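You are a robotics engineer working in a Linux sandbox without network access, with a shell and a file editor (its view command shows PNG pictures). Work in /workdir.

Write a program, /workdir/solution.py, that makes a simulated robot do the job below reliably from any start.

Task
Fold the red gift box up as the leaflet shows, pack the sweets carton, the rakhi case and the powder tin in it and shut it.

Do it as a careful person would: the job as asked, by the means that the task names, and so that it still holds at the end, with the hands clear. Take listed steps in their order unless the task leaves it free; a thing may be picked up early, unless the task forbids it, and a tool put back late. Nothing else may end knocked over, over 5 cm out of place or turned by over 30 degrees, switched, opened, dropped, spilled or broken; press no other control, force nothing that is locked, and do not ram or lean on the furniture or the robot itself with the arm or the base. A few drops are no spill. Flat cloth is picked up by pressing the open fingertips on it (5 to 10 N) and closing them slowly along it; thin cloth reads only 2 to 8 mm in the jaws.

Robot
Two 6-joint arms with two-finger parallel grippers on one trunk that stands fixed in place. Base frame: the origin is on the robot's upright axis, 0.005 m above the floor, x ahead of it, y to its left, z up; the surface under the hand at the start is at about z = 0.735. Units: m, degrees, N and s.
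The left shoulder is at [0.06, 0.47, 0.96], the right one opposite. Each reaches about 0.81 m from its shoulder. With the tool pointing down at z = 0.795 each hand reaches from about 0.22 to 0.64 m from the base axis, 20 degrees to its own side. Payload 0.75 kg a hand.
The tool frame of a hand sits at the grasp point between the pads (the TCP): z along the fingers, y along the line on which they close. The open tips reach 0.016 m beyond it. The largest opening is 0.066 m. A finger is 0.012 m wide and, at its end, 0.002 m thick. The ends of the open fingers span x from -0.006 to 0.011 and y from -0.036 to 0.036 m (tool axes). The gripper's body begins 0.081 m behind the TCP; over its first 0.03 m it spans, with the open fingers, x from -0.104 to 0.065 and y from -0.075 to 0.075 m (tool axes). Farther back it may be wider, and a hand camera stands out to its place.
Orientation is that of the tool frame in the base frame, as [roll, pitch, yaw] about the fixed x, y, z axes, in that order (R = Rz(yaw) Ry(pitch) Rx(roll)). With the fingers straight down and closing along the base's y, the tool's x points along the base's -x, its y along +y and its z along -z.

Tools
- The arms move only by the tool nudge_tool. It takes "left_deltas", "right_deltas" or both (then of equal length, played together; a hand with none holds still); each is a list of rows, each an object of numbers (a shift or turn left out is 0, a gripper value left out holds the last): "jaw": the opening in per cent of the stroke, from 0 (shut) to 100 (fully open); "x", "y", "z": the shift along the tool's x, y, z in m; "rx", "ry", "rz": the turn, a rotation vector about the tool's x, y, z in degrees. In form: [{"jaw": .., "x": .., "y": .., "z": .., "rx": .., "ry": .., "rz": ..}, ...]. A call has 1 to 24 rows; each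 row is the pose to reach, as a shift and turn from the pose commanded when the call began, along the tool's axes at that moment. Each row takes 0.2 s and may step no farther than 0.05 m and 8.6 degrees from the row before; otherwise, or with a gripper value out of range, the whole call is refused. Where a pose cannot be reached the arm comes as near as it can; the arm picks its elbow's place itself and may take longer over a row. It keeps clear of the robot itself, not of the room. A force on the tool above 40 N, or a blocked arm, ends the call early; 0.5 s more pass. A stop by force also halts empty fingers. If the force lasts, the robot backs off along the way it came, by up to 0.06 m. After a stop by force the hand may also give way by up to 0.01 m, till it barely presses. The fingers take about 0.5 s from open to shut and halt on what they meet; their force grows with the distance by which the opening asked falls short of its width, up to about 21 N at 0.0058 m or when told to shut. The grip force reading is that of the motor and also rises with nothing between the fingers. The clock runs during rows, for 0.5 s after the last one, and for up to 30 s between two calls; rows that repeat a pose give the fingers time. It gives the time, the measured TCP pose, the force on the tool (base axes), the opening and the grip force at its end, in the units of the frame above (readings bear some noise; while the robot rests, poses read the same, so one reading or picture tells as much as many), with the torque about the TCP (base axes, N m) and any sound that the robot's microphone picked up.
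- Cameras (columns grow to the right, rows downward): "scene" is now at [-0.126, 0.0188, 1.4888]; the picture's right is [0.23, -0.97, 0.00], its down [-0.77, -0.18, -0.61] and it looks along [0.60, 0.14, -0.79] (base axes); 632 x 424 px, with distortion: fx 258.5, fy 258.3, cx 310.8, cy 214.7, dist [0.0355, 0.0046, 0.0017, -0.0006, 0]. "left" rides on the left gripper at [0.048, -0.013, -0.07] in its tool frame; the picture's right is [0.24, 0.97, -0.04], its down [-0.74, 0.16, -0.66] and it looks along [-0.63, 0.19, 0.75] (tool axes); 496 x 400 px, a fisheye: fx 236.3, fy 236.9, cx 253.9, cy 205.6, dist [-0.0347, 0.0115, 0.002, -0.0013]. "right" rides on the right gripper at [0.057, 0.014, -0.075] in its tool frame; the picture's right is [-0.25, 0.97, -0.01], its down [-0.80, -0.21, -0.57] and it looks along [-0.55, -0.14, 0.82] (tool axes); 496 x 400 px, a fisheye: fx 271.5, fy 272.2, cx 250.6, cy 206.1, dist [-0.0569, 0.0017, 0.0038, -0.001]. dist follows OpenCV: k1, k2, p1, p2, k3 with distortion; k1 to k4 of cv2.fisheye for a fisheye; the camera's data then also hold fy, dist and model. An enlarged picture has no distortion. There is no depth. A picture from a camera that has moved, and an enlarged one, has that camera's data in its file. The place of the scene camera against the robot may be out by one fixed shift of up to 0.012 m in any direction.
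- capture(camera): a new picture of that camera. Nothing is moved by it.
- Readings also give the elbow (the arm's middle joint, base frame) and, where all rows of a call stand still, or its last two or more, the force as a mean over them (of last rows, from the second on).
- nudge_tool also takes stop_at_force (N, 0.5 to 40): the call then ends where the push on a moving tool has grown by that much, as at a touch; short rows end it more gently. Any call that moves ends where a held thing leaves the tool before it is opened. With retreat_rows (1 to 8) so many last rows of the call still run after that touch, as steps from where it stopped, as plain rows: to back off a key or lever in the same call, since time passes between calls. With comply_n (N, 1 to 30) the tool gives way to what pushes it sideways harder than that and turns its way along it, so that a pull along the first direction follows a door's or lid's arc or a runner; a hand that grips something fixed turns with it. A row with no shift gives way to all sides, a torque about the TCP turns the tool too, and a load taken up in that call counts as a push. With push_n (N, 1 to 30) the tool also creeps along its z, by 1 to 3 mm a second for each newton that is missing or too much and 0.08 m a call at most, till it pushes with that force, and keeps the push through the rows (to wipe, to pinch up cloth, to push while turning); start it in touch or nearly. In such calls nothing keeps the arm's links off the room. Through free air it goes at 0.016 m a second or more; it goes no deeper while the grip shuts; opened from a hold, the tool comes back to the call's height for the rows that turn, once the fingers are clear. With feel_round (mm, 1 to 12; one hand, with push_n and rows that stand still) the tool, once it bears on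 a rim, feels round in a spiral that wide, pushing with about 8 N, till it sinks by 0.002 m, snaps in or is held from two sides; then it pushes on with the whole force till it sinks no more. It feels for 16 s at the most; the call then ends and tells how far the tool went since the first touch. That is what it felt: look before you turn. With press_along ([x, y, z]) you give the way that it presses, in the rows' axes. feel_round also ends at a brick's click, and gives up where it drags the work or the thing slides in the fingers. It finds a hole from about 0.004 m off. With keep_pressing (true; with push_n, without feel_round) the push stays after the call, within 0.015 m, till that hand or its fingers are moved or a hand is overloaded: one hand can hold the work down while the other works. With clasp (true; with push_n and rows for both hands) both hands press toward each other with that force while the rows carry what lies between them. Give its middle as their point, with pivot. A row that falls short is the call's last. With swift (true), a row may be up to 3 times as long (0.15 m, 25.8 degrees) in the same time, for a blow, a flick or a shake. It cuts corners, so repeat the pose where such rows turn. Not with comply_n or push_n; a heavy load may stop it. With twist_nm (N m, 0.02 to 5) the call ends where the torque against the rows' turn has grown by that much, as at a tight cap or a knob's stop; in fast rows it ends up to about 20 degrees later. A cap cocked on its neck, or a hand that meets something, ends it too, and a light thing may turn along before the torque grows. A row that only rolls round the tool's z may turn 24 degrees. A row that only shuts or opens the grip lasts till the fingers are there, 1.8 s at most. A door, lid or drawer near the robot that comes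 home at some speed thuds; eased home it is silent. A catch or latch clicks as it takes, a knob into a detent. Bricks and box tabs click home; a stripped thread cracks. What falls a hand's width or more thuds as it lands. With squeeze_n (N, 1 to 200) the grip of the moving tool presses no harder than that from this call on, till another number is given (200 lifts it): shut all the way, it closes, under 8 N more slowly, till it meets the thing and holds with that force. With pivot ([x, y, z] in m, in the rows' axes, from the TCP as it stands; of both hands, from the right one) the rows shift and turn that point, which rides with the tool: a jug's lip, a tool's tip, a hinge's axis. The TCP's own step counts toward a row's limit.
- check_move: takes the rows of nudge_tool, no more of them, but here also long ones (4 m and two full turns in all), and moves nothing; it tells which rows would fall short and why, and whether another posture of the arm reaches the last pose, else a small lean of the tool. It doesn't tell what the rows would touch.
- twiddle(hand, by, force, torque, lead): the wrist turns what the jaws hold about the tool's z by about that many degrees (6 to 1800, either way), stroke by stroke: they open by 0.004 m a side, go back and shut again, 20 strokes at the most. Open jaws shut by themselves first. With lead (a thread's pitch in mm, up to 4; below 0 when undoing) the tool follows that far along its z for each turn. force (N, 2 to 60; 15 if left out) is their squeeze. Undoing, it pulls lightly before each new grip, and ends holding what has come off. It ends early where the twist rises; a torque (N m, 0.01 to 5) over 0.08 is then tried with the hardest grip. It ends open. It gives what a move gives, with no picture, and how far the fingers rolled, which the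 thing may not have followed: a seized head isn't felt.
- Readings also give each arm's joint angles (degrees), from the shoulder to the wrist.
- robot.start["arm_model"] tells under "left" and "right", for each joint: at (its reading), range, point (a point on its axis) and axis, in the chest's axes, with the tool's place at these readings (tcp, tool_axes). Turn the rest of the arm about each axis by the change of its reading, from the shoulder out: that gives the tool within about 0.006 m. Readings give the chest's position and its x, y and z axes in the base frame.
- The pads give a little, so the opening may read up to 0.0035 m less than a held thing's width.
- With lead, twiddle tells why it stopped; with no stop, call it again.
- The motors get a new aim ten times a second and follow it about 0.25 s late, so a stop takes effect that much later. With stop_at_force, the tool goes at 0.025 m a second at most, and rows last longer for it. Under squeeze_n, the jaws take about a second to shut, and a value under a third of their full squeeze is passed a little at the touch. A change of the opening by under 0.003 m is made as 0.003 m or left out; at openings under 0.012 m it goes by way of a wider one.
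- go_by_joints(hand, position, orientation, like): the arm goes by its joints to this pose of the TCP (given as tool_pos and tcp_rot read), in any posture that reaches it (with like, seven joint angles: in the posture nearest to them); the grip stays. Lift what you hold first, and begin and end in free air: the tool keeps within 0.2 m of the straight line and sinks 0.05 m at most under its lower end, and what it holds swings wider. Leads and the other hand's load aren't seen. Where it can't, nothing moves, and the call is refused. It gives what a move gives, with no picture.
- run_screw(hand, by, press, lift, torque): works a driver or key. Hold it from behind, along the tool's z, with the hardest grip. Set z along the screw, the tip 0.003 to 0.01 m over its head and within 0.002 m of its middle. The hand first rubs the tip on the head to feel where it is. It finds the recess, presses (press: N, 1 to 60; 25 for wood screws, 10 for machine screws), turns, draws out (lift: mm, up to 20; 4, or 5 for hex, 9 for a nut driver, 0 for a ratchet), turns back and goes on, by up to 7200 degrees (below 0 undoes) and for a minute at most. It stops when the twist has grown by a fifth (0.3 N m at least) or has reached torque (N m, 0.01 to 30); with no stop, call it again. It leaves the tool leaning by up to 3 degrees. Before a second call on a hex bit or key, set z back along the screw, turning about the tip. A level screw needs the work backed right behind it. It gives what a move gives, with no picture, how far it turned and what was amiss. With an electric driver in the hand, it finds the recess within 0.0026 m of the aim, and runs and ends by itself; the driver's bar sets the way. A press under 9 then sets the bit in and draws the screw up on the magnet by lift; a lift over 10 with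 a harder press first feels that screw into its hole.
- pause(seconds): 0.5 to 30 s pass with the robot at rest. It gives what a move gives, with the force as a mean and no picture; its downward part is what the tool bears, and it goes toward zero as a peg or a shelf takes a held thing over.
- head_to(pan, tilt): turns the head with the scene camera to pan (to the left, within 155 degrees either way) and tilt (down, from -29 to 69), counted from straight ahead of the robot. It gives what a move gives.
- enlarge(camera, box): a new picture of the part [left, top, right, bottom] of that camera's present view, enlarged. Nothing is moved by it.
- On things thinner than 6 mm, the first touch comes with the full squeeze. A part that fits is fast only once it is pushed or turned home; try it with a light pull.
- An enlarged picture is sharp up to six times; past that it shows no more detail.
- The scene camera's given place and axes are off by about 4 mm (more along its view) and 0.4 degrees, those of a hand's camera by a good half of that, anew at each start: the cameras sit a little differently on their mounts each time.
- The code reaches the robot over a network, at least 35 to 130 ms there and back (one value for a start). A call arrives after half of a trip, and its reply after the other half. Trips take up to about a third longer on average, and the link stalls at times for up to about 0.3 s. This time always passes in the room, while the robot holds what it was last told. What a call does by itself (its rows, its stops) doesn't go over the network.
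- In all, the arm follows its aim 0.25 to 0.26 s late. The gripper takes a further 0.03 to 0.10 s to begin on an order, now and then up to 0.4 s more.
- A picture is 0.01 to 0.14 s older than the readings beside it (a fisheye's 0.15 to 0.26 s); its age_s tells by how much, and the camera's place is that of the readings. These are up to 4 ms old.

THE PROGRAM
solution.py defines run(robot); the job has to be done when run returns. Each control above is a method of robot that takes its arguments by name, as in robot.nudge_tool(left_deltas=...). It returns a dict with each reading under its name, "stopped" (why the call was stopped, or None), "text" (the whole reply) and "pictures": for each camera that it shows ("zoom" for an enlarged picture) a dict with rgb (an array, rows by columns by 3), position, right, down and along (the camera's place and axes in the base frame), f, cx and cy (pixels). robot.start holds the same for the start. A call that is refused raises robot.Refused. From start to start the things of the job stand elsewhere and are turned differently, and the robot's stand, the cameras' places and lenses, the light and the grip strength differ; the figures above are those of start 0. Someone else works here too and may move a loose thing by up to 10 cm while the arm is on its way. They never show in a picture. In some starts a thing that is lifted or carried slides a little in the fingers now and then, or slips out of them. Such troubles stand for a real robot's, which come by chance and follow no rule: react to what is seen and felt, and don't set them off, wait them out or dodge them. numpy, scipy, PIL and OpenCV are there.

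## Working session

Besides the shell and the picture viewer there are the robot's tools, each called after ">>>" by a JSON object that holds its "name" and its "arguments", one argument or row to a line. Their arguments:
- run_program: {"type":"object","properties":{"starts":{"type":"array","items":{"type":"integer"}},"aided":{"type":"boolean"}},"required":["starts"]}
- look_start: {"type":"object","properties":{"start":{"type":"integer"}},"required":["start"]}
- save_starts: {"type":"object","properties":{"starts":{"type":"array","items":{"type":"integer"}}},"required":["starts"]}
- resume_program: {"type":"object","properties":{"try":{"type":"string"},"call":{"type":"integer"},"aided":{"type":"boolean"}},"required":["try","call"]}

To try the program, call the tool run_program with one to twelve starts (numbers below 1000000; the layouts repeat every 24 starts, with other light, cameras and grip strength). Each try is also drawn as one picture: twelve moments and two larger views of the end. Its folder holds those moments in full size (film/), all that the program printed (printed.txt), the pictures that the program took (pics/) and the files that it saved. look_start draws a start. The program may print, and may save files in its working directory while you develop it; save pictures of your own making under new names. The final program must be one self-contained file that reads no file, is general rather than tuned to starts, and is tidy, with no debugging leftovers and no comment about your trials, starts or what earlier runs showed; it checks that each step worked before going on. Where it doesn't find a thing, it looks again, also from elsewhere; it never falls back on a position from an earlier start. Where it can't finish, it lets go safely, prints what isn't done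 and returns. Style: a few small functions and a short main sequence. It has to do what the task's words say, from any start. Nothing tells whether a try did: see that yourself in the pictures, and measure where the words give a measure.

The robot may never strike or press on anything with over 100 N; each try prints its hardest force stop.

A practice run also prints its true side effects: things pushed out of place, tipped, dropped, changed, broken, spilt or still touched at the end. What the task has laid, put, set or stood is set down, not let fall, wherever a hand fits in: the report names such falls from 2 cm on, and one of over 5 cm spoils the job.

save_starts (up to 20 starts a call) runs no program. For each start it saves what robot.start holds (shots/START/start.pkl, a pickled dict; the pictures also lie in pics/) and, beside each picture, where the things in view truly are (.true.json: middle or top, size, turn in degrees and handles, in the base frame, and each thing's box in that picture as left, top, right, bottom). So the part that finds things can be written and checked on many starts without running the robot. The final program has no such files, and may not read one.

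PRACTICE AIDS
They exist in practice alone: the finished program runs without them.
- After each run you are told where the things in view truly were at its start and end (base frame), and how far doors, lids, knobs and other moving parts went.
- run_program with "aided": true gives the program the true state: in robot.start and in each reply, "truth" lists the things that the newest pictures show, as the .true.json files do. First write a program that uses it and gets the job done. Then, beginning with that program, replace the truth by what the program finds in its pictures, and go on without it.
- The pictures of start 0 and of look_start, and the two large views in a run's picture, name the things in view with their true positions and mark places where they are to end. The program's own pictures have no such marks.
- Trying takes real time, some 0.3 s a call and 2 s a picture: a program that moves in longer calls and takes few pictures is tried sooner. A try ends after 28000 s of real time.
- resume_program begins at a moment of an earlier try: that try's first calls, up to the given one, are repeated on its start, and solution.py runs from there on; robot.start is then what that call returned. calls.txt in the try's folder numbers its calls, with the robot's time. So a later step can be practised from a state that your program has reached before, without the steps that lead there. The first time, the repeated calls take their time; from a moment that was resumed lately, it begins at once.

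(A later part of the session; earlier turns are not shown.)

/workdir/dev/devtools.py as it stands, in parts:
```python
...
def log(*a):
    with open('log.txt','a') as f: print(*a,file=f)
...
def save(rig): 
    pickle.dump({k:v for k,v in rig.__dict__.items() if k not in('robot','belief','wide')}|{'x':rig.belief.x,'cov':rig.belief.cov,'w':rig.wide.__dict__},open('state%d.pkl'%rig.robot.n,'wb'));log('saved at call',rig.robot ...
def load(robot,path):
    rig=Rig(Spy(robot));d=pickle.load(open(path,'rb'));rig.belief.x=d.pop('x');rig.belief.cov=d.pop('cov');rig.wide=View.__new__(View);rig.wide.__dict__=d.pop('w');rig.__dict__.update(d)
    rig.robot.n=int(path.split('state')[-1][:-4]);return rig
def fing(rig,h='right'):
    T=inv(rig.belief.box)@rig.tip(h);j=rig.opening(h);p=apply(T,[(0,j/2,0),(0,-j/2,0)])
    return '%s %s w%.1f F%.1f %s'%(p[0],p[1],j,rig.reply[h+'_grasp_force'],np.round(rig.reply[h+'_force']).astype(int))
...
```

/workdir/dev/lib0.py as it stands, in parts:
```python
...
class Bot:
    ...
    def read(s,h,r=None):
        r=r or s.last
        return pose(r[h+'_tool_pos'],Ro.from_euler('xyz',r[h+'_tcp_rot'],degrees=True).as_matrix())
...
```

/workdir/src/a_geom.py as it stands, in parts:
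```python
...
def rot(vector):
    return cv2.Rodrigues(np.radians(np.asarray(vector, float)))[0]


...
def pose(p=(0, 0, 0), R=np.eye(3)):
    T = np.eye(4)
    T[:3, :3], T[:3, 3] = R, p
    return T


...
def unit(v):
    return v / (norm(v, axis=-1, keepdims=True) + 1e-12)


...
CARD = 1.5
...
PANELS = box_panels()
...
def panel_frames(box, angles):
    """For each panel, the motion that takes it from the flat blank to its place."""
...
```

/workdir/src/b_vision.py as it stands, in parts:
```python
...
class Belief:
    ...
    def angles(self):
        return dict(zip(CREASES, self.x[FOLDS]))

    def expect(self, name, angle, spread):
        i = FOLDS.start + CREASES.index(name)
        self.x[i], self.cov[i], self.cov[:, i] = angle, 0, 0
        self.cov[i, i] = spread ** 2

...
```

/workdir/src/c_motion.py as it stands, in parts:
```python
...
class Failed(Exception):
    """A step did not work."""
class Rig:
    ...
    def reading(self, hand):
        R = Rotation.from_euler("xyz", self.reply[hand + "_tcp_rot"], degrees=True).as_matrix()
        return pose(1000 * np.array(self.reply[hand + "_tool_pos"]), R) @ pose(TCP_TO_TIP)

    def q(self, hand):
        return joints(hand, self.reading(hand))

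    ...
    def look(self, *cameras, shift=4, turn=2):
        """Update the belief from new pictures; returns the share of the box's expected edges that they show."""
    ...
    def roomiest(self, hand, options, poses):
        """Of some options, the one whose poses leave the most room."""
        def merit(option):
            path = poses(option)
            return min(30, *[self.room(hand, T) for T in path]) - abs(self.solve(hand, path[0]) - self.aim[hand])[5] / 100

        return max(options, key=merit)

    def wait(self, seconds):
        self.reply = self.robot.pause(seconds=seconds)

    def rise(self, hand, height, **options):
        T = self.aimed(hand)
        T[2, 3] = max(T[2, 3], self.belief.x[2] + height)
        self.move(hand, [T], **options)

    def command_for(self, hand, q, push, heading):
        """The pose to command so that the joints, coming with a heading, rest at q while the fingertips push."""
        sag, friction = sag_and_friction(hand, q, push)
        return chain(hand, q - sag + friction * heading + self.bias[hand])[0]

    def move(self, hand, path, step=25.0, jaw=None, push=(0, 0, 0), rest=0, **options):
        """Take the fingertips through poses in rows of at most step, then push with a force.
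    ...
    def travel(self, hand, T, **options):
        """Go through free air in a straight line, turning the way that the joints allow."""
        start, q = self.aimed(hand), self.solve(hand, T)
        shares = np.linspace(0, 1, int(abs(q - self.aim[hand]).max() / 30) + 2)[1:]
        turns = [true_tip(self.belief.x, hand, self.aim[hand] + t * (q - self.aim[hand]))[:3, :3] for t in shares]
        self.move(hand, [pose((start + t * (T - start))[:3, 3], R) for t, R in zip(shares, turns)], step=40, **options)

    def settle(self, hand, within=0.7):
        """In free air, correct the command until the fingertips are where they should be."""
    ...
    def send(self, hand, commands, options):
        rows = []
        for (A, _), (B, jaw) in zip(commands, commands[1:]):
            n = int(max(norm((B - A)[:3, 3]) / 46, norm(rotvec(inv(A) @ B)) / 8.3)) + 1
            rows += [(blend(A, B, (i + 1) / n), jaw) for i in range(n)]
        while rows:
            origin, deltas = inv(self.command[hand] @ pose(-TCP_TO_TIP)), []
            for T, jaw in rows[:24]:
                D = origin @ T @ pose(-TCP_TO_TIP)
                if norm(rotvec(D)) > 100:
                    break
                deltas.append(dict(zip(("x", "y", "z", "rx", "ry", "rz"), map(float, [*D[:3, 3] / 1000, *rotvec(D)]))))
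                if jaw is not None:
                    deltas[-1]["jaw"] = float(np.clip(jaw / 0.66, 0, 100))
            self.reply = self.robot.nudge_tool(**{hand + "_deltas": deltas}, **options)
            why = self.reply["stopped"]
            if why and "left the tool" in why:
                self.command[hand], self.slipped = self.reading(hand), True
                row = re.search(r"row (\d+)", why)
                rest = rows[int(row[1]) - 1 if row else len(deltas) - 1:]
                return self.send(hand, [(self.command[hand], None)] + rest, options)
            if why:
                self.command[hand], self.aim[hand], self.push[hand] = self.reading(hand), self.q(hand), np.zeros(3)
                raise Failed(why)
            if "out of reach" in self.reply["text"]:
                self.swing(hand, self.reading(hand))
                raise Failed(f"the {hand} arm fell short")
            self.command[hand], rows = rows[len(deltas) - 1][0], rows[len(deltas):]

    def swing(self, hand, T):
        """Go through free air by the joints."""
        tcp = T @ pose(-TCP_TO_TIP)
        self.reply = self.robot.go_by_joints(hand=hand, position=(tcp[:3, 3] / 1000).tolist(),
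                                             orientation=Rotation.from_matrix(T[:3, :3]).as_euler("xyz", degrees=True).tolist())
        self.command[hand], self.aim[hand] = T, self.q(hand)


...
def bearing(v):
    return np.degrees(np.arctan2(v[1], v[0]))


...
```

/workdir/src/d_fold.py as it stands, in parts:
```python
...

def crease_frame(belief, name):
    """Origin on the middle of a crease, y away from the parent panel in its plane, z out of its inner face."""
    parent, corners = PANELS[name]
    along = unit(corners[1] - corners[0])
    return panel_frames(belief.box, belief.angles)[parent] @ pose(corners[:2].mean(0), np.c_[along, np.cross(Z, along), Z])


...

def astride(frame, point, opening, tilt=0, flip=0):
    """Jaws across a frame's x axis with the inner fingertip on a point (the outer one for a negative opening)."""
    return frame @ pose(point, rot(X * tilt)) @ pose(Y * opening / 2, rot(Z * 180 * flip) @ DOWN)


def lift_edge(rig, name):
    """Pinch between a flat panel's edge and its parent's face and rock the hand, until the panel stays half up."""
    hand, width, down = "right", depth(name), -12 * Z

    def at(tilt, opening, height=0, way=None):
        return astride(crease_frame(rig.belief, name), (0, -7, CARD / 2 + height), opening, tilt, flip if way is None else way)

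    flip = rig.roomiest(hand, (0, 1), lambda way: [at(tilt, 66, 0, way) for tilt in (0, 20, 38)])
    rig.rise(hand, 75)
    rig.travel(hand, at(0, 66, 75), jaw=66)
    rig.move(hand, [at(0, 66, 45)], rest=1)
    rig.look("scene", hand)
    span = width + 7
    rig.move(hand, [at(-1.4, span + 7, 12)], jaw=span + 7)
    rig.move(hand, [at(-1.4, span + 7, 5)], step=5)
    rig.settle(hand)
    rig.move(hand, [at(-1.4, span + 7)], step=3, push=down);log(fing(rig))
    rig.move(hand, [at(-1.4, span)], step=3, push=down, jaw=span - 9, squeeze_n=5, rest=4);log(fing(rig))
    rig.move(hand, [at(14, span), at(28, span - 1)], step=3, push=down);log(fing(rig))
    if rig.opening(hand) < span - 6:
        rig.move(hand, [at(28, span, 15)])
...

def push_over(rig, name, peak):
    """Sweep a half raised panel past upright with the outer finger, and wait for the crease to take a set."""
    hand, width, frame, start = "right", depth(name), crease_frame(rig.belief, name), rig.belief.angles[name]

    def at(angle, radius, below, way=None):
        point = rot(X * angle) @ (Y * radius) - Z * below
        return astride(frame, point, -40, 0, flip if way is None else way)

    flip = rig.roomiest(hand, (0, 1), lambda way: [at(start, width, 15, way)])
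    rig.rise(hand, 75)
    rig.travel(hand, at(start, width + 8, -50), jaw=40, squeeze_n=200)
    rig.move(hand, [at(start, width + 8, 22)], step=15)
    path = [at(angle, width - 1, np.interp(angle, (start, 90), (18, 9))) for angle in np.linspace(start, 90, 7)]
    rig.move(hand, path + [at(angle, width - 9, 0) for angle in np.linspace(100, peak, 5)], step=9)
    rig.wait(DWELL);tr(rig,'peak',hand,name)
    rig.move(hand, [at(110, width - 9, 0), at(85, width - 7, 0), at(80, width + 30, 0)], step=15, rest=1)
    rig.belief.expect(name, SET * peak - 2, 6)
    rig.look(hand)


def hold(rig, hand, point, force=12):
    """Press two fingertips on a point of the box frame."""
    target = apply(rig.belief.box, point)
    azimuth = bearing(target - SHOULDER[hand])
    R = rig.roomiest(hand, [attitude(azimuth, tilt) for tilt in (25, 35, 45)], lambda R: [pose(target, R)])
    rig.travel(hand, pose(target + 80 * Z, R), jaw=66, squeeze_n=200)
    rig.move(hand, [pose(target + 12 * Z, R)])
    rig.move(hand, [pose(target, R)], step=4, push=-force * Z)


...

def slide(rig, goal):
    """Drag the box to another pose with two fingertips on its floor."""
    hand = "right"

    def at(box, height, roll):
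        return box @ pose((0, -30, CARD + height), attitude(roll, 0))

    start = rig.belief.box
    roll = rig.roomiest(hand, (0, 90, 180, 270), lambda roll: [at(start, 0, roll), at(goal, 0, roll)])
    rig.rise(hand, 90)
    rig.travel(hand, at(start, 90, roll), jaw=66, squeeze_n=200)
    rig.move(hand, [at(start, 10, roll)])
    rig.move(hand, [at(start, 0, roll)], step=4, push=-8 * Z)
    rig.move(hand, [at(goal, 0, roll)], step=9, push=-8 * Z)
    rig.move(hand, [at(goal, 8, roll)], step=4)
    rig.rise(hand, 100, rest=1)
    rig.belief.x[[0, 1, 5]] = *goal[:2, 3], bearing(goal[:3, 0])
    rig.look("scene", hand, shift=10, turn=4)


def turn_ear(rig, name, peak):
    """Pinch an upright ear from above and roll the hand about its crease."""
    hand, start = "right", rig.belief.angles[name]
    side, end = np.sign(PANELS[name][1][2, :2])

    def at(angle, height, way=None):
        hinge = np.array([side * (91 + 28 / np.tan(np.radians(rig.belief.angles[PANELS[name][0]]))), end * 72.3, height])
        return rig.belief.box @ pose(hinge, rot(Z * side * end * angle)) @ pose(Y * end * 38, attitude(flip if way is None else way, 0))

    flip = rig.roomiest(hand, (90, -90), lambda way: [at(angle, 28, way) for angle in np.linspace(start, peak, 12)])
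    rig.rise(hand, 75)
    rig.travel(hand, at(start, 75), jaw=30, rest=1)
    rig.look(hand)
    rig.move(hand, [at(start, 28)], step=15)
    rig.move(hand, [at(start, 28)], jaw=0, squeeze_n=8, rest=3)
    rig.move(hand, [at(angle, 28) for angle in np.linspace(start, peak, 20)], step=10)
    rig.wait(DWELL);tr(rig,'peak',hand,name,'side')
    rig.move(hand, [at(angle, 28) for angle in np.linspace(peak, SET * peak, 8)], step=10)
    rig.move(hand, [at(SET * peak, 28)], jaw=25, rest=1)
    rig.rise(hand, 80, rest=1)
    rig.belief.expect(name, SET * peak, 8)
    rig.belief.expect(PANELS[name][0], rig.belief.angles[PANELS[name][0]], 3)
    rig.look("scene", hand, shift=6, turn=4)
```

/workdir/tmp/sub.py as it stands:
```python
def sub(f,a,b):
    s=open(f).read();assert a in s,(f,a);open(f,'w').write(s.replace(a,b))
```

>>> {"name": "resume_program", "arguments": {
  "try": "026_start0",
  "call": 43,
  "aided": true
}}

```text
start 0: the program ran to its end; ended at 215 s after 110 calls; force stops 0; side effects: none; picture: runs/028_start0/film.png
truly, at the start (base frame, m): red gift box middle [0.392, -0.141, 0.736], turned -170.0 degrees; sweets carton middle [0.325, 0.17, 0.755], turned 86.0 degrees; red gift box inside top [0.392, -0.143, 0.737], turned -170.0 degrees; rakhi case middle [0.399, 0.114, 0.754], turned 105.0 degrees; powder tin middle [0.504, 0.105, 0.755], turned 9.0 degrees; small project board middle [0.41, 0.135, 0.741], turned 84.0 degrees; red gift box back wall middle [0.41, -0.241, 0.736], turned to 0.0 degrees (shut 90.0, open 0.0); red gift box inner wall middle [0.364, 0.013, 0.736], turned to -0.0 degrees (shut 90.0, open 0.0); red gift box lid middle [0.427, -0.336, 0.736], turned to -0.0 degrees (shut 90.0, open 0.0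); red gift box wall top middle [0.369, -0.014, 0.736], turned to -0.1 degrees (shut 90.0, open 0.0); red gift box left back ear middle [0.524, -0.219, 0.736], turned to 0.0 degrees (shut 90.0, open 0.0); red gift box right back ear middle [0.295, -0.26, 0.736], turned to 0.0 degrees (shut 90.0, open 0.0); red gift box front wall middle [0.374, -0.042, 0.736], turned to 0.0 degrees (shut 90.0, open 0.0); red gift box left side middle [0.507, -0.121, 0.736], turned to 0.1 degrees (shut 90.0, open 0.0); red gift box left lid wing middle [0.533, -0.321, 0.736], turned to 0.0 degrees (shut 90.0, open 0.0); red gift box right side middle [0.277, -0.162, 0.736], turned to -0.0 degrees (shut 90.0, open 0.0)
truly, at the end (base frame, m): red gift box middle [0.387, -0.165, 0.736], turned -170.0 degrees; sweets carton middle [0.323, 0.169, 0.754], turned 84.0 degrees; red gift box inside top [0.388, -0.166, 0.737], turned -170.0 degrees; rakhi case middle [0.395, 0.112, 0.753], turned 103.0 degrees; powder tin middle [0.5, 0.103, 0.753], turned 8.0 degrees; red gift box lid flap middle [0.44, -0.451, 0.736], turned to 1.3 degrees (shut 90.0, open 0.0); red gift box lid middle [0.423, -0.359, 0.736], turned to 0.0 degrees (shut 90.0, open 0.0); red gift box left lid wing middle [0.529, -0.343, 0.738], turned to 6.4 degrees (shut 90.0, open 0.0); red gift box right lid wing middle [0.318, -0.382, 0.736], turned to 0.2 degrees (shut 90.0, open 0.0); red gift box back wall middle [0.406, -0.264, 0.736], turned to -0.0 degrees (shut 90.0, open 0.0); red gift box left back ear middle [0.519, -0.242, 0.742], turned to 0.0 degrees (shut 90.0, open 0.0); red gift box right back ear middle [0.291, -0.284, 0.738], turned to 0.0 degrees (shut 90.0, open 0.0); red gift box left side middle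 [0.502, -0.144, 0.743], turned to 14.7 degrees (shut 90.0, open 0.0); red gift box right side middle [0.272, -0.186, 0.738], turned to 5.3 degrees (shut 90.0, open 0.0); gift box leaflet middle [0.689, -0.181, 0.868], turned -75.0 degrees; small project board middle [0.407, 0.131, 0.74], turned 82.0 degrees
truly, parts that move: red gift box back wall turns from 90 (shut) to 0 (open) degrees: 0 at the start, 0 to 0 on the way, -0 at the end; red gift box inner wall turns from 90 (shut) to 0 (open) degrees: -0 at the start, -0 to 18.4 on the way, 4.5 at the end; red gift box lid turns from 90 (shut) to 0 (open) degrees: -0 at the start, -0 to -0 on the way, 0 at the end; red gift box wall top turns from 90 (shut) to 0 (open) degrees: -0.1 at the start, -0.1 to 15 on the way, 0.3 at the end; red gift box left back ear turns from 90 (shut) to 0 (open) degrees: 0 at the start, 0 to 0 on the way, 0 at the end; red gift box right back ear turns from 90 (shut) to 0 (open) degrees: 0 at the start, 0 to 0 on the way, 0 at the end; red gift box front wall turns from 90 (shut) to 0 (open) degrees: 0 at the start, 0 to 0 on the way, -0 at the end; red gift box left side turns from 90 (shut) to 0 (open) degrees: 0.1 at the start, 0 to 34.5 on the way, 14.7 at the end
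```

```bash
cd /workdir && cat $(ls -d runs/*|tail -1)/log.txt | grep -v look
```

```text
far side flip 1 39.280379249209204 reach
[82.5 -0.8  0.5] [147.9  -0.9  -1.5] w65.5 F0.1 [ 2  2 23]
[82.6 -1.1  0.7] [142.7  -1.3  -1.1] w60.2 F4.3 [13 10 11]
[81.6 -1.7  1. ] [140.2  -2.2  10.8] w59.5 F5.5 [10  8 13]
[81.6 -1.8  1.4] [132.7  -2.1  28.2] w57.7 F5.0 [ 4  5 16]
60 peak1 {'far side': 34.5} ([0.394, -0.162, 0.736], 11.0, 0)
near side flip 0 13.806662204311337 deck
[-148.7   -0.7   -1.1] [-82.6  -0.9   0.9] w66.1 F0.2 [ 4  7 21]
[-142.2   -0.9   -0.7] [-82.4  -1.1   0.9] w59.8 F6.0 [ 0  1 22]
[-140.9   -0.7   11.3] [-82.3  -0.9   1.3] w59.5 F5.0 [-3 -5 19]
[-126.9   -1.    24.1] [-84.   -1.1   1.9] w48.3 F0.0 [-2 -3 11]
78 peak1 {'near side': 5.3} ([0.391, -0.164, 0.736], 11.0, 0)
inner flip 0 42.71464105889384 reach
[ -2.3 187.   -1. ] [ -2.  124.    0.9] w63.0 F0.1 [-4 -6 24]
[ -2.6 181.7  -1. ] [ -2.4 124.3   0.9] w57.4 F4.4 [ 4  6 14]
[ -2.4 180.6  10.6] [ -2.2 124.3   1.3] w57.0 F3.4 [ 6  9 14]
[ -2.1 173.8  27.7] [ -1.9 124.3   1.6] w56.0 F4.2 [ 7  7 12]
96 peak1 {'inner': 18.4} ([0.391, -0.164, 0.736], 11.0, 0)
far wing flip 0 75.44715998864976 wrist
[ 136.9 -213.6   -1.4] [  80.9 -213.8    0.2] w56.0 F0.0 [ 6  1 22]
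[ 131.9 -213.5   -1. ] [  80.8 -213.7    0.3] w51.1 F6.1 [11  3 13]
[ 131.  -213.5    9.6] [  80.9 -213.6    0.8] w50.8 F4.9 [11  2 12]
[ 117.7 -214.    20. ] [  80.7 -213.9    1.1] w41.6 F0.0 [ 5  2 14]
114 peak1 {'far wing': 6.4} ([0.391, -0.164, 0.736], 11.0, 0)
near wing flip 1 16.08539298886138 wrist
[ -80.8 -215.6    0.7] [-137.7 -215.3   -0.8] w57.0 F1.2 [ 6  0 18]
[ -81.  -215.5    0.6] [-132.4 -215.2   -0.7] w51.4 F4.6 [-5 -1 17]
[ -81.  -215.6    0.8] [-131.4 -215.4    9.5] w51.1 F3.9 [-5 -2 13]
[ -81.2 -215.6    1.6] [-121.2 -215.5   21.9] w44.8 F0.1 [-3 -1  9]
132 peak1 {'near wing': 0.0} ([0.387, -0.165, 0.736], 10.0, 0)
flap flip 1 43.74706606224001 wrist
[  -1.2 -261.5    0.7] [  -1.  -318.2   -0.8] w56.7 F0.0 [ 0  0 23]
[  -1.  -261.7    0.5] [  -0.9 -313.1   -0.8] w51.4 F5.7 [ 1  0 21]
[  -1.  -261.6    0.9] [  -1.  -312.     9.6] w51.1 F5.1 [ 2  0 13]
[  -0.7 -261.7    1.4] [  -0.3 -299.4   21.5] w42.7 F0.1 [-8 -1 20]
150 peak1 {'flap': 1.3} ([0.388, -0.165, 0.736], 10.0, 0)
saved at call 153
```

```bash
cd /workdir
python3 - <<'E'
s=open('/workdir/src/d_fold.py').read()
a=s.index('def lift_edge');b=s.index('def push_over')
s=s[:a]+'''def lift_edge(rig, name, enough=24, lean=40):
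    """Pinch between a flat panel's edge and its parent's face and rock the hand, until the panel stays part way up."""
    hand, down, belief = "right", -22 * Z, rig.belief
    creases = ["rim", name] if name == "inner" else [name]
    width = depth(name)

    def at(tilt, opening, height=0, way=None):
        return astride(crease_frame(belief, name, flat=True), (0, -7, CARD / 2 + height), opening, tilt, flip if way is None else way)

    def span(angle):
        return 7 + width * np.cos(np.radians(angle + 5))

    flip = rig.roomiest(hand, (0, 1), lambda way: [at(tilt, 66, 0, way) for tilt in (0, lean / 2, lean)])
    rig.rise(hand, 75)
    rig.travel(hand, at(0, 66, 75), jaw=66)
    for _ in range(7):
        rig.move(hand, [at(0, 66, 45)], jaw=66, rest=1)
        rig.look(hand)
        angle = max(0, sum(belief.angles[crease] for crease in creases))
        if angle > enough:
            return
        wide, tight = min(66, span(angle) + 6), span(angle)
        rig.move(hand, [at(-1.9, wide, 12)], jaw=wide)
        rig.move(hand, [at(-1.9, wide, 5)], step=5)
        rig.settle(hand)
        rig.move(hand, [at(-1.9, wide)], step=3, push=down)
        rig.move(hand, [at(-1.9, tight)], step=3, push=down, jaw=span(angle + 20) - 7, squeeze_n=7, rest=4);log(fing(rig))
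        rig.move(hand, [at(14, tight)], step=1.5, push=down)
        rig.move(hand, [at(lean, span(angle + 12) - 2)], step=3, push=down);log(fing(rig))
        rig.wait(4)
        rig.move(hand, [at(lean, 66)], step=3, push=down, jaw=66, rest=1)
        rig.move(hand, [at(lean, 66, 25)])
        for crease in creases:
            belief.expect(crease, (0.5 * angle + 15) / len(creases), 10)
    raise Failed(f"the {name} doesn't come up")


'''+s[b:]
a=s.index('def crease_frame');b=s.index('def astride')
s=s[:a]+'''def crease_frame(belief, name, flat=False):
    """Origin on a crease, across from the middle of the panel's end; y away from the parent, z out of its inner face."""
    parent, corners = PANELS[name]
    along = unit(corners[1] - corners[0])
    end = corners[np.cross(along, corners - corners[0]) @ Z > depth(name) - 1].mean(0)
    frame = pose(corners[0] + along * ((end - corners[0]) @ along), np.c_[along, np.cross(Z, along), Z])
    return panel_frames(belief.box, {} if flat else belief.angles)[parent] @ frame


def depth(name):
    corners = PANELS[name][1]
    return (np.cross(unit(corners[1] - corners[0]), corners - corners[0]) @ Z).max()


'''+s[b:]
a=s.index('def slide');b=s.index('def turn_ear')
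s=s[:a]+'''def slide(rig, name, goal):
    """Pinch an upright wall and slide the box to another pose."""
    hand, start = "right", rig.belief.box
    wall = inv(start) @ crease_frame(rig.belief, name) @ pose(R=rot(X * (rig.belief.angles[name] - 90)))

    def at(box, height, way=None):
        return astride(box @ wall, Z * height, 0, 0, flip if way is None else way)

    flip = rig.roomiest(hand, (0, 1), lambda way: [at(start, 25, way), at(goal, 25, way)])
    rig.rise(hand, 80)
    rig.travel(hand, at(start, 80), jaw=40, squeeze_n=200)
    rig.move(hand, [at(start, 25)], step=15)
    rig.move(hand, [at(start, 25)], jaw=0)
    rig.move(hand, [at(start, 28), at(goal, 28), at(goal, 25)], step=12)
    rig.move(hand, [at(goal, 25)], jaw=40)
    rig.rise(hand, 100, rest=1)
    rig.belief.x[[0, 1, 5]] = *goal[:2, 3], bearing(goal[:3, 0])
    rig.belief.expect(name, rig.belief.angles[name], 3)
    rig.look("scene", hand, shift=8, turn=4)


'''+s[b:]
open('/workdir/src/d_fold.py','w').write(s)
E
cat > dev/e3.py <<'E'
def run(robot):
    rig=load(robot,'/workdir/runs/026_start0/state43.pkl');h='right'
    for n in('far side','near side'): log(n);lift_edge(rig,n,16)
    save(rig)
    hold(rig,'left',(0,155,CARD))
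    for n in('near side','far side'): push_over(rig,n,150)
    rig.rise('left',100);save(rig)
    slide(rig,'far side',pose([385,-190,rig.belief.x[2]]));save(rig)
    hold(rig,'left',(0,160,CARD))
    for n in('near front ear','far front ear'): turn_ear(rig,n,142);save(rig)
E
./mk dev/e3.py
```

```text
(no output)
```

>>> {"name": "resume_program", "arguments": {
  "try": "026_start0",
  "call": 43,
  "aided": true
}}

```text
start 0: the program crashed; ended at 164 s after 58 calls; force stops 0; side effects: gift inner is still touched; picture: runs/029_start0/film.png
truly, at the start (base frame, m): red gift box middle [0.392, -0.141, 0.736], turned -170.0 degrees; sweets carton middle [0.325, 0.17, 0.755], turned 86.0 degrees; red gift box inside top [0.392, -0.143, 0.737], turned -170.0 degrees; rakhi case middle [0.399, 0.114, 0.754], turned 105.0 degrees; powder tin middle [0.504, 0.105, 0.755], turned 9.0 degrees; small project board middle [0.41, 0.135, 0.741], turned 84.0 degrees; red gift box back wall middle [0.41, -0.241, 0.736], turned to 0.0 degrees (shut 90.0, open 0.0); red gift box inner wall middle [0.364, 0.013, 0.736], turned to -0.0 degrees (shut 90.0, open 0.0); red gift box lid middle [0.427, -0.336, 0.736], turned to -0.0 degrees (shut 90.0, open 0.0); red gift box wall top middle [0.369, -0.014, 0.736], turned to -0.1 degrees (shut 90.0, open 0.0); red gift box left back ear middle [0.524, -0.219, 0.736], turned to 0.0 degrees (shut 90.0, open 0.0); red gift box right back ear middle [0.295, -0.26, 0.736], turned to 0.0 degrees (shut 90.0, open 0.0); red gift box front wall middle [0.374, -0.042, 0.736], turned to 0.0 degrees (shut 90.0, open 0.0); red gift box left side middle [0.507, -0.121, 0.736], turned to 0.1 degrees (shut 90.0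, open 0.0); red gift box left lid wing middle [0.533, -0.321, 0.736], turned to 0.0 degrees (shut 90.0, open 0.0); red gift box right side middle [0.277, -0.162, 0.736], turned to -0.0 degrees (shut 90.0, open 0.0)
truly, at the end (base frame, m): red gift box middle [0.452, -0.12, 0.736], turned -152.0 degrees; sweets carton middle [0.319, 0.189, 0.754], turned 91.0 degrees; red gift box inside top [0.452, -0.121, 0.737], turned -152.0 degrees; rakhi case middle [0.397, 0.141, 0.753], turned 110.0 degrees; powder tin middle [0.503, 0.143, 0.753], turned 14.0 degrees; red gift box inner wall middle [0.379, 0.019, 0.736], turned to 0.5 degrees (shut 90.0, open 0.0); red gift box wall top middle [0.392, -0.006, 0.736], turned to 0.4 degrees (shut 90.0, open 0.0); red gift box front wall middle [0.405, -0.031, 0.736], turned to -1.0 degrees (shut 90.0, open 0.0); red gift box right side middle [0.35, -0.173, 0.747], turned to 24.8 degrees (shut 90.0, open 0.0); red gift box right front ear middle [0.303, -0.083, 0.748], turned to 0.3 degrees (shut 90.0, open 0.0); red gift box left front ear middle [0.505, 0.022, 0.75], turned to 0.7 degrees (shut 90.0, open 0.0); red gift box right back ear middle [0.397, -0.262, 0.747], turned to 0.0 degrees (shut 90.0, open 0.0); small project board middle [0.407, 0.163, 0.74], turned 89.0 degrees; red gift box left side middle [0.553, -0.067, 0.749], turned to 29.7 degrees (shut 90.0, open 0.0); red gift box back wall middle [0.498, -0.209, 0.736], turned to 0.1 degrees (shut 90.0, open 0.0); red gift box left back ear middle [0.599, -0.156, 0.749], turned to 0.0 degrees (shut 90.0, open 0.0)
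truly, parts that move: red gift box back wall turns from 90 (shut) to 0 (open) degrees: 0 at the start, 0 to 0.1 on the way, 0.1 at the end; red gift box inner wall turns from 90 (shut) to 0 (open) degrees: -0 at the start, -0 to 0.5 on the way, 0.5 at the end; red gift box lid turns from 90 (shut) to 0 (open) degrees: -0 at the start, -0 to -0 on the way, -0 at the end; red gift box wall top turns from 90 (shut) to 0 (open) degrees: -0.1 at the start, -0.1 to 0.4 on the way, 0.4 at the end; red gift box left back ear turns from 90 (shut) to 0 (open) degrees: 0 at the start, 0 to 0 on the way, 0 at the end; red gift box right back ear turns from 90 (shut) to 0 (open) degrees: 0 at the start, 0 to 0 on the way, 0 at the end; red gift box front wall turns from 90 (shut) to 0 (open) degrees: 0 at the start, -1 to 0.2 on the way, -1 at the end; red gift box left side turns from 90 (shut) to 0 (open) degrees: 0.1 at the start, 0 to 62.7 on the way, 29.7 at the end
Traceback (most recent call last):
  File "solution.py", line 793, in run
    for n in('near side','far side'): push_over(rig,n,150)
                                      ~~~~~~~~~^^^^^^^^^^^
  File "solution.py", line 645, in push_over
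    rig.move(hand, [at(start, width + 8, 22)], step=15)
    ~~~~~~~~^^^^^^^^^^^^^^^^^^^^^^^^^^^^^^^^^^^^^^^^^^^
  File "solution.py", line 500, in move
    self.send(hand, rows + rows[-1:] * rest, options)
    ~~~~~~~~~^^^^^^^^^^^^^^^^^^^^^^^^^^^^^^^^^^^^^^^^
  File "solution.py", line 548, in send
    raise Failed(f"the {hand} arm fell short")
<run_path>.Failed: the right arm fell short
```

```bash
cd /workdir && cat $(ls -d runs/*|tail -1)/log.txt
```

```text
far side
   look 48 0.95 [ 389.8 -162.4   11. ] ([0.395, -0.161], 11.0)  0.0s
[84.  -2.3  0.7] [142.8  -2.8  -1.3] w58.8 F6.6 [ 7  5 12]
[85.5 -3.9  2.3] [122.2  -4.2  33.1] w47.9 F0.0 [4 4 9]
   look 62 0.94 [ 384.3 -164.6   11. ] ([0.389, -0.164], 11.0) far side 15/17.0 0.0s
[84.1 -0.9  1. ] [139.4  -0.6  -0.5] w55.3 F5.5 [10  7 15]
[85.  -1.1  2.4] [121.5  -1.1  33. ] w47.6 F4.9 [ 7  3 10]
   look 76 0.30 [ 381.1 -166.4   12.6] ([0.38, -0.167], 11.0) far side 22/30.0 0.0s
     FIX [] True 0.94 [ 375.6 -167.9   10.6]
near side
   look 80 0.95 [ 374.9 -170.    10.4] ([0.38, -0.167], 11.0) far side 31/30.0 0.0s
[-142.3   -0.6   -1. ] [-84.2  -1.1   0.7] w58.1 F6.5 [-4 -7 21]
[-126.2    0.2   37. ] [-83.9  -0.3   1.9] w54.9 F5.4 [-7 -8 21]
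   look 94 0.91 [ 375.  -169.7   10.6] ([0.38, -0.167], 11.0) far side 31/30.0 near side 23/22.9 0.1s
saved at call 94
  !! 100 right hand out of reach, approached as far as the arm can: row 5 (row 5: the arm would meet the robot's body; short by 0.006 m and 0.0 degrees)
```

```bash
cd /workdir && python3 - <<'E'
import sys;sys.path.insert(0,'tmp')
from sub import sub
f='src/d_fold.py'
sub(f,"rig.move(hand, [at(lean, 66)], step=3, push=down, jaw=66, rest=1)\n        rig.move(hand, [at(lean, 66, 25)])","rig.move(hand, [at(lean, wide)], step=3, push=down, jaw=[wide])\n        rig.move(hand, [at(lean, wide, 25)])")
sub(f,"        rig.look(hand)\n        angle","        rig.look(\"scene\", hand)\n        angle")
sub(f,"astride(frame, point, -40,","astride(frame, point, -66,")
sub(f,"jaw=40, squeeze_n=200)\n    rig.move(hand, [at(start, width + 8, 22)], step=15)\n    path = [at(angle, width - 1, np.interp(angle, (start, 90), (18, 9)))","jaw=66, squeeze_n=200)\n    under = min(18, width * np.sin(np.radians(start)) - 3)\n    rig.move(hand, [at(start, width + 8, under + 3)], step=15)\n    path = [at(angle, width - 1, np.interp(angle, (start, 90), (under, 9)))")
f='src/c_motion.py'
sub(f,"""                self.swing(hand, self.reading(hand))
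""","""                self.aim[hand], self.push[hand] = self.q(hand), np.zeros(3)
                self.command[hand] = self.command_for(hand, self.aim[hand], self.push[hand], self.heading[hand])
""")
E
cat > dev/e3.py <<'E'
def run(robot):
    rig=load(robot,'/workdir/runs/029_start0/state94.pkl');h='right'
    hold(rig,'left',(0,155,CARD))
    push_over(rig,'far side',150)
    rig.rise('left',100);save(rig)
    slide(rig,'far side',pose([395,-190,rig.belief.x[2]]));save(rig)
    hold(rig,'left',(0,160,CARD))
    push_over(rig,'near side',150);save(rig)
    for n in('near front ear','far front ear'): turn_ear(rig,n,142);save(rig)
E
./mk dev/e3.py
```

```text
(no output)
```

>>> {"name": "resume_program", "arguments": {
  "try": "029_start0",
  "call": 94,
  "aided": true
}}

```text
start 0: the program crashed; ended at 231 s after 41 calls; force stops 0; side effects: gift inner is still touched; gift right front ear is still touched; picture: runs/030_start0/film.png
truly, at the start (base frame, m): red gift box middle [0.392, -0.141, 0.736], turned -170.0 degrees; sweets carton middle [0.325, 0.17, 0.755], turned 86.0 degrees; red gift box inside top [0.392, -0.143, 0.737], turned -170.0 degrees; rakhi case middle [0.399, 0.114, 0.754], turned 105.0 degrees; powder tin middle [0.504, 0.105, 0.755], turned 9.0 degrees; small project board middle [0.41, 0.135, 0.741], turned 84.0 degrees; red gift box back wall middle [0.41, -0.241, 0.736], turned to 0.0 degrees (shut 90.0, open 0.0); red gift box inner wall middle [0.364, 0.013, 0.736], turned to -0.0 degrees (shut 90.0, open 0.0); red gift box lid middle [0.427, -0.336, 0.736], turned to -0.0 degrees (shut 90.0, open 0.0); red gift box wall top middle [0.369, -0.014, 0.736], turned to -0.1 degrees (shut 90.0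, open 0.0); red gift box left back ear middle [0.524, -0.219, 0.736], turned to 0.0 degrees (shut 90.0, open 0.0); red gift box right back ear middle [0.295, -0.26, 0.736], turned to 0.0 degrees (shut 90.0, open 0.0); red gift box front wall middle [0.374, -0.042, 0.736], turned to 0.0 degrees (shut 90.0, open 0.0); red gift box left side middle [0.507, -0.121, 0.736], turned to 0.1 degrees (shut 90.0, open 0.0); red gift box left lid wing middle [0.533, -0.321, 0.736], turned to 0.0 degrees (shut 90.0, open 0.0); red gift box right side middle [0.277, -0.162, 0.736], turned to -0.0 degrees (shut 90.0, open 0.0)
truly, at the end (base frame, m): red gift box middle [0.4, -0.187, 0.738], turned 179.0 degrees; sweets carton middle [0.323, 0.169, 0.754], turned 84.0 degrees; red gift box inside top [0.4, -0.188, 0.739], turned 179.0 degrees; rakhi case middle [0.395, 0.112, 0.753], turned 103.0 degrees; powder tin middle [0.5, 0.103, 0.753], turned 8.0 degrees; red gift box right front ear middle [0.327, -0.089, 0.764], turned to 31.8 degrees (shut 90.0, open 0.0); red gift box inner wall middle [0.402, -0.03, 0.736], turned to 1.8 degrees (shut 90.0, open 0.0); red gift box wall top middle [0.402, -0.058, 0.736], turned to 1.4 degrees (shut 90.0, open 0.0); red gift box front wall middle [0.402, -0.086, 0.737], turned to -3.4 degrees (shut 90.0, open 0.0); red gift box right side middle [0.31, -0.186, 0.765], turned to 91.5 degrees (shut 90.0, open 0.0); red gift box left front ear middle [0.497, -0.087, 0.764], turned to -1.2 degrees (shut 90.0, open 0.0); small project board middle [0.407, 0.131, 0.74], turned 82.0 degrees; red gift box left side middle [0.495, -0.188, 0.764], turned to 81.3 degrees (shut 90.0, open 0.0); red gift box right back ear middle [0.309, -0.286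, 0.764], turned to -0.5 degrees (shut 90.0, open 0.0); red gift box back wall middle [0.399, -0.288, 0.738], turned to -0.3 degrees (shut 90.0, open 0.0); red gift box left back ear middle [0.495, -0.288, 0.763], turned to -1.3 degrees (shut 90.0, open 0.0)
truly, parts that move: red gift box back wall turns from 90 (shut) to 0 (open) degrees: 0 at the start, -2.3 to 0 on the way, -0.3 at the end; red gift box inner wall turns from 90 (shut) to 0 (open) degrees: -0 at the start, -0 to 4.2 on the way, 1.8 at the end; red gift box lid turns from 90 (shut) to 0 (open) degrees: -0 at the start, -0 to -0 on the way, -0 at the end; red gift box wall top turns from 90 (shut) to 0 (open) degrees: -0.1 at the start, -0.2 to 3.8 on the way, 1.4 at the end; red gift box left back ear turns from 90 (shut) to 0 (open) degrees: 0 at the start, -1.3 to 0 on the way, -1.3 at the end; red gift box right back ear turns from 90 (shut) to 0 (open) degrees: 0 at the start, -9.5 to 0 on the way, -0.5 at the end; red gift box front wall turns from 90 (shut) to 0 (open) degrees: 0 at the start, -3.5 to 0.2 on the way, -3.4 at the end; red gift box left side turns from 90 (shut) to 0 (open) degrees: 0.1 at the start, 0 to 138.5 on the way, 81.3 at the end
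Traceback (most recent call last):
  File "solution.py", line 798, in run
    for n in('near front ear','far front ear'): turn_ear(rig,n,142);save(rig)
                                                ~~~~~~~~^^^^^^^^^^^
  File "solution.py", line 707, in turn_ear
    rig.move(hand, [at(angle, 28) for angle in np.linspace(start, peak, 20)], step=10)
    ~~~~~~~~^^^^^^^^^^^^^^^^^^^^^^^^^^^^^^^^^^^^^^^^^^^^^^^^^^^^^^^^^^^^^^^^^^^^^^^^^^
  File "solution.py", line 500, in move
    self.send(hand, rows + rows[-1:] * rest, options)
    ~~~~~~~~~^^^^^^^^^^^^^^^^^^^^^^^^^^^^^^^^^^^^^^^^
  File "solution.py", line 549, in send
    raise Failed(f"the {hand} arm fell short")
<run_path>.Failed: the right arm fell short
```

```bash
cd /workdir && cat $(ls -d runs/*|tail -1)/log.txt
```

```text
103 peak {'far side': 138.5} ([0.38, -0.168, 0.736], 11.0, 0)
   look 105 0.70 [ 375.2 -169.4   10.5] ([0.38, -0.168], 11.0) far side 84/81.3 near side 23/22.9 0.1s
saved at call 106
   look 115 0.74 [ 395.7 -188.7   -0.7] ([0.4, -0.187], -1.0) far side 83/81.4 near side 23/22.9 0.2s
saved at call 115
126 peak {'near side': 145.1} ([0.401, -0.187, 0.736], 0.0, 0)
   look 128 0.81 [ 395.6 -189.9   -0.7] ([0.401, -0.187], 0.0) far side 83/81.3 near side 88/85.4 0.1s
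saved at call 128
   look 131 0.77 [ 395.7 -188.6   -0.7] ([0.401, -0.187], 0.0) far side 83/81.3 near side 88/85.4 0.1s
  !! 135 right hand out of reach, approached as far as the arm can: row 16 (row 16: joint 6 at its end (1 is at the shoulder); short by 0.003 m and 2.0 degrees)
```

```bash
cd /workdir && cat > tmp/last.py <<'E'
import sys,glob,cv2,numpy as np
d=sorted(glob.glob('/workdir/runs/*'))[-1] if len(sys.argv)<2 else glob.glob('/workdir/runs/'+sys.argv[1]+'*')[0]
im=cv2.imread(d+'/film.png');print(d,im.shape)
h=im.shape[0];cv2.imwrite('/workdir/tmp/m.png',im[int(h*.6):])
E
python3 tmp/last.py
```

```text
/workdir/runs/030_start0 (1000, 1280, 3)
```

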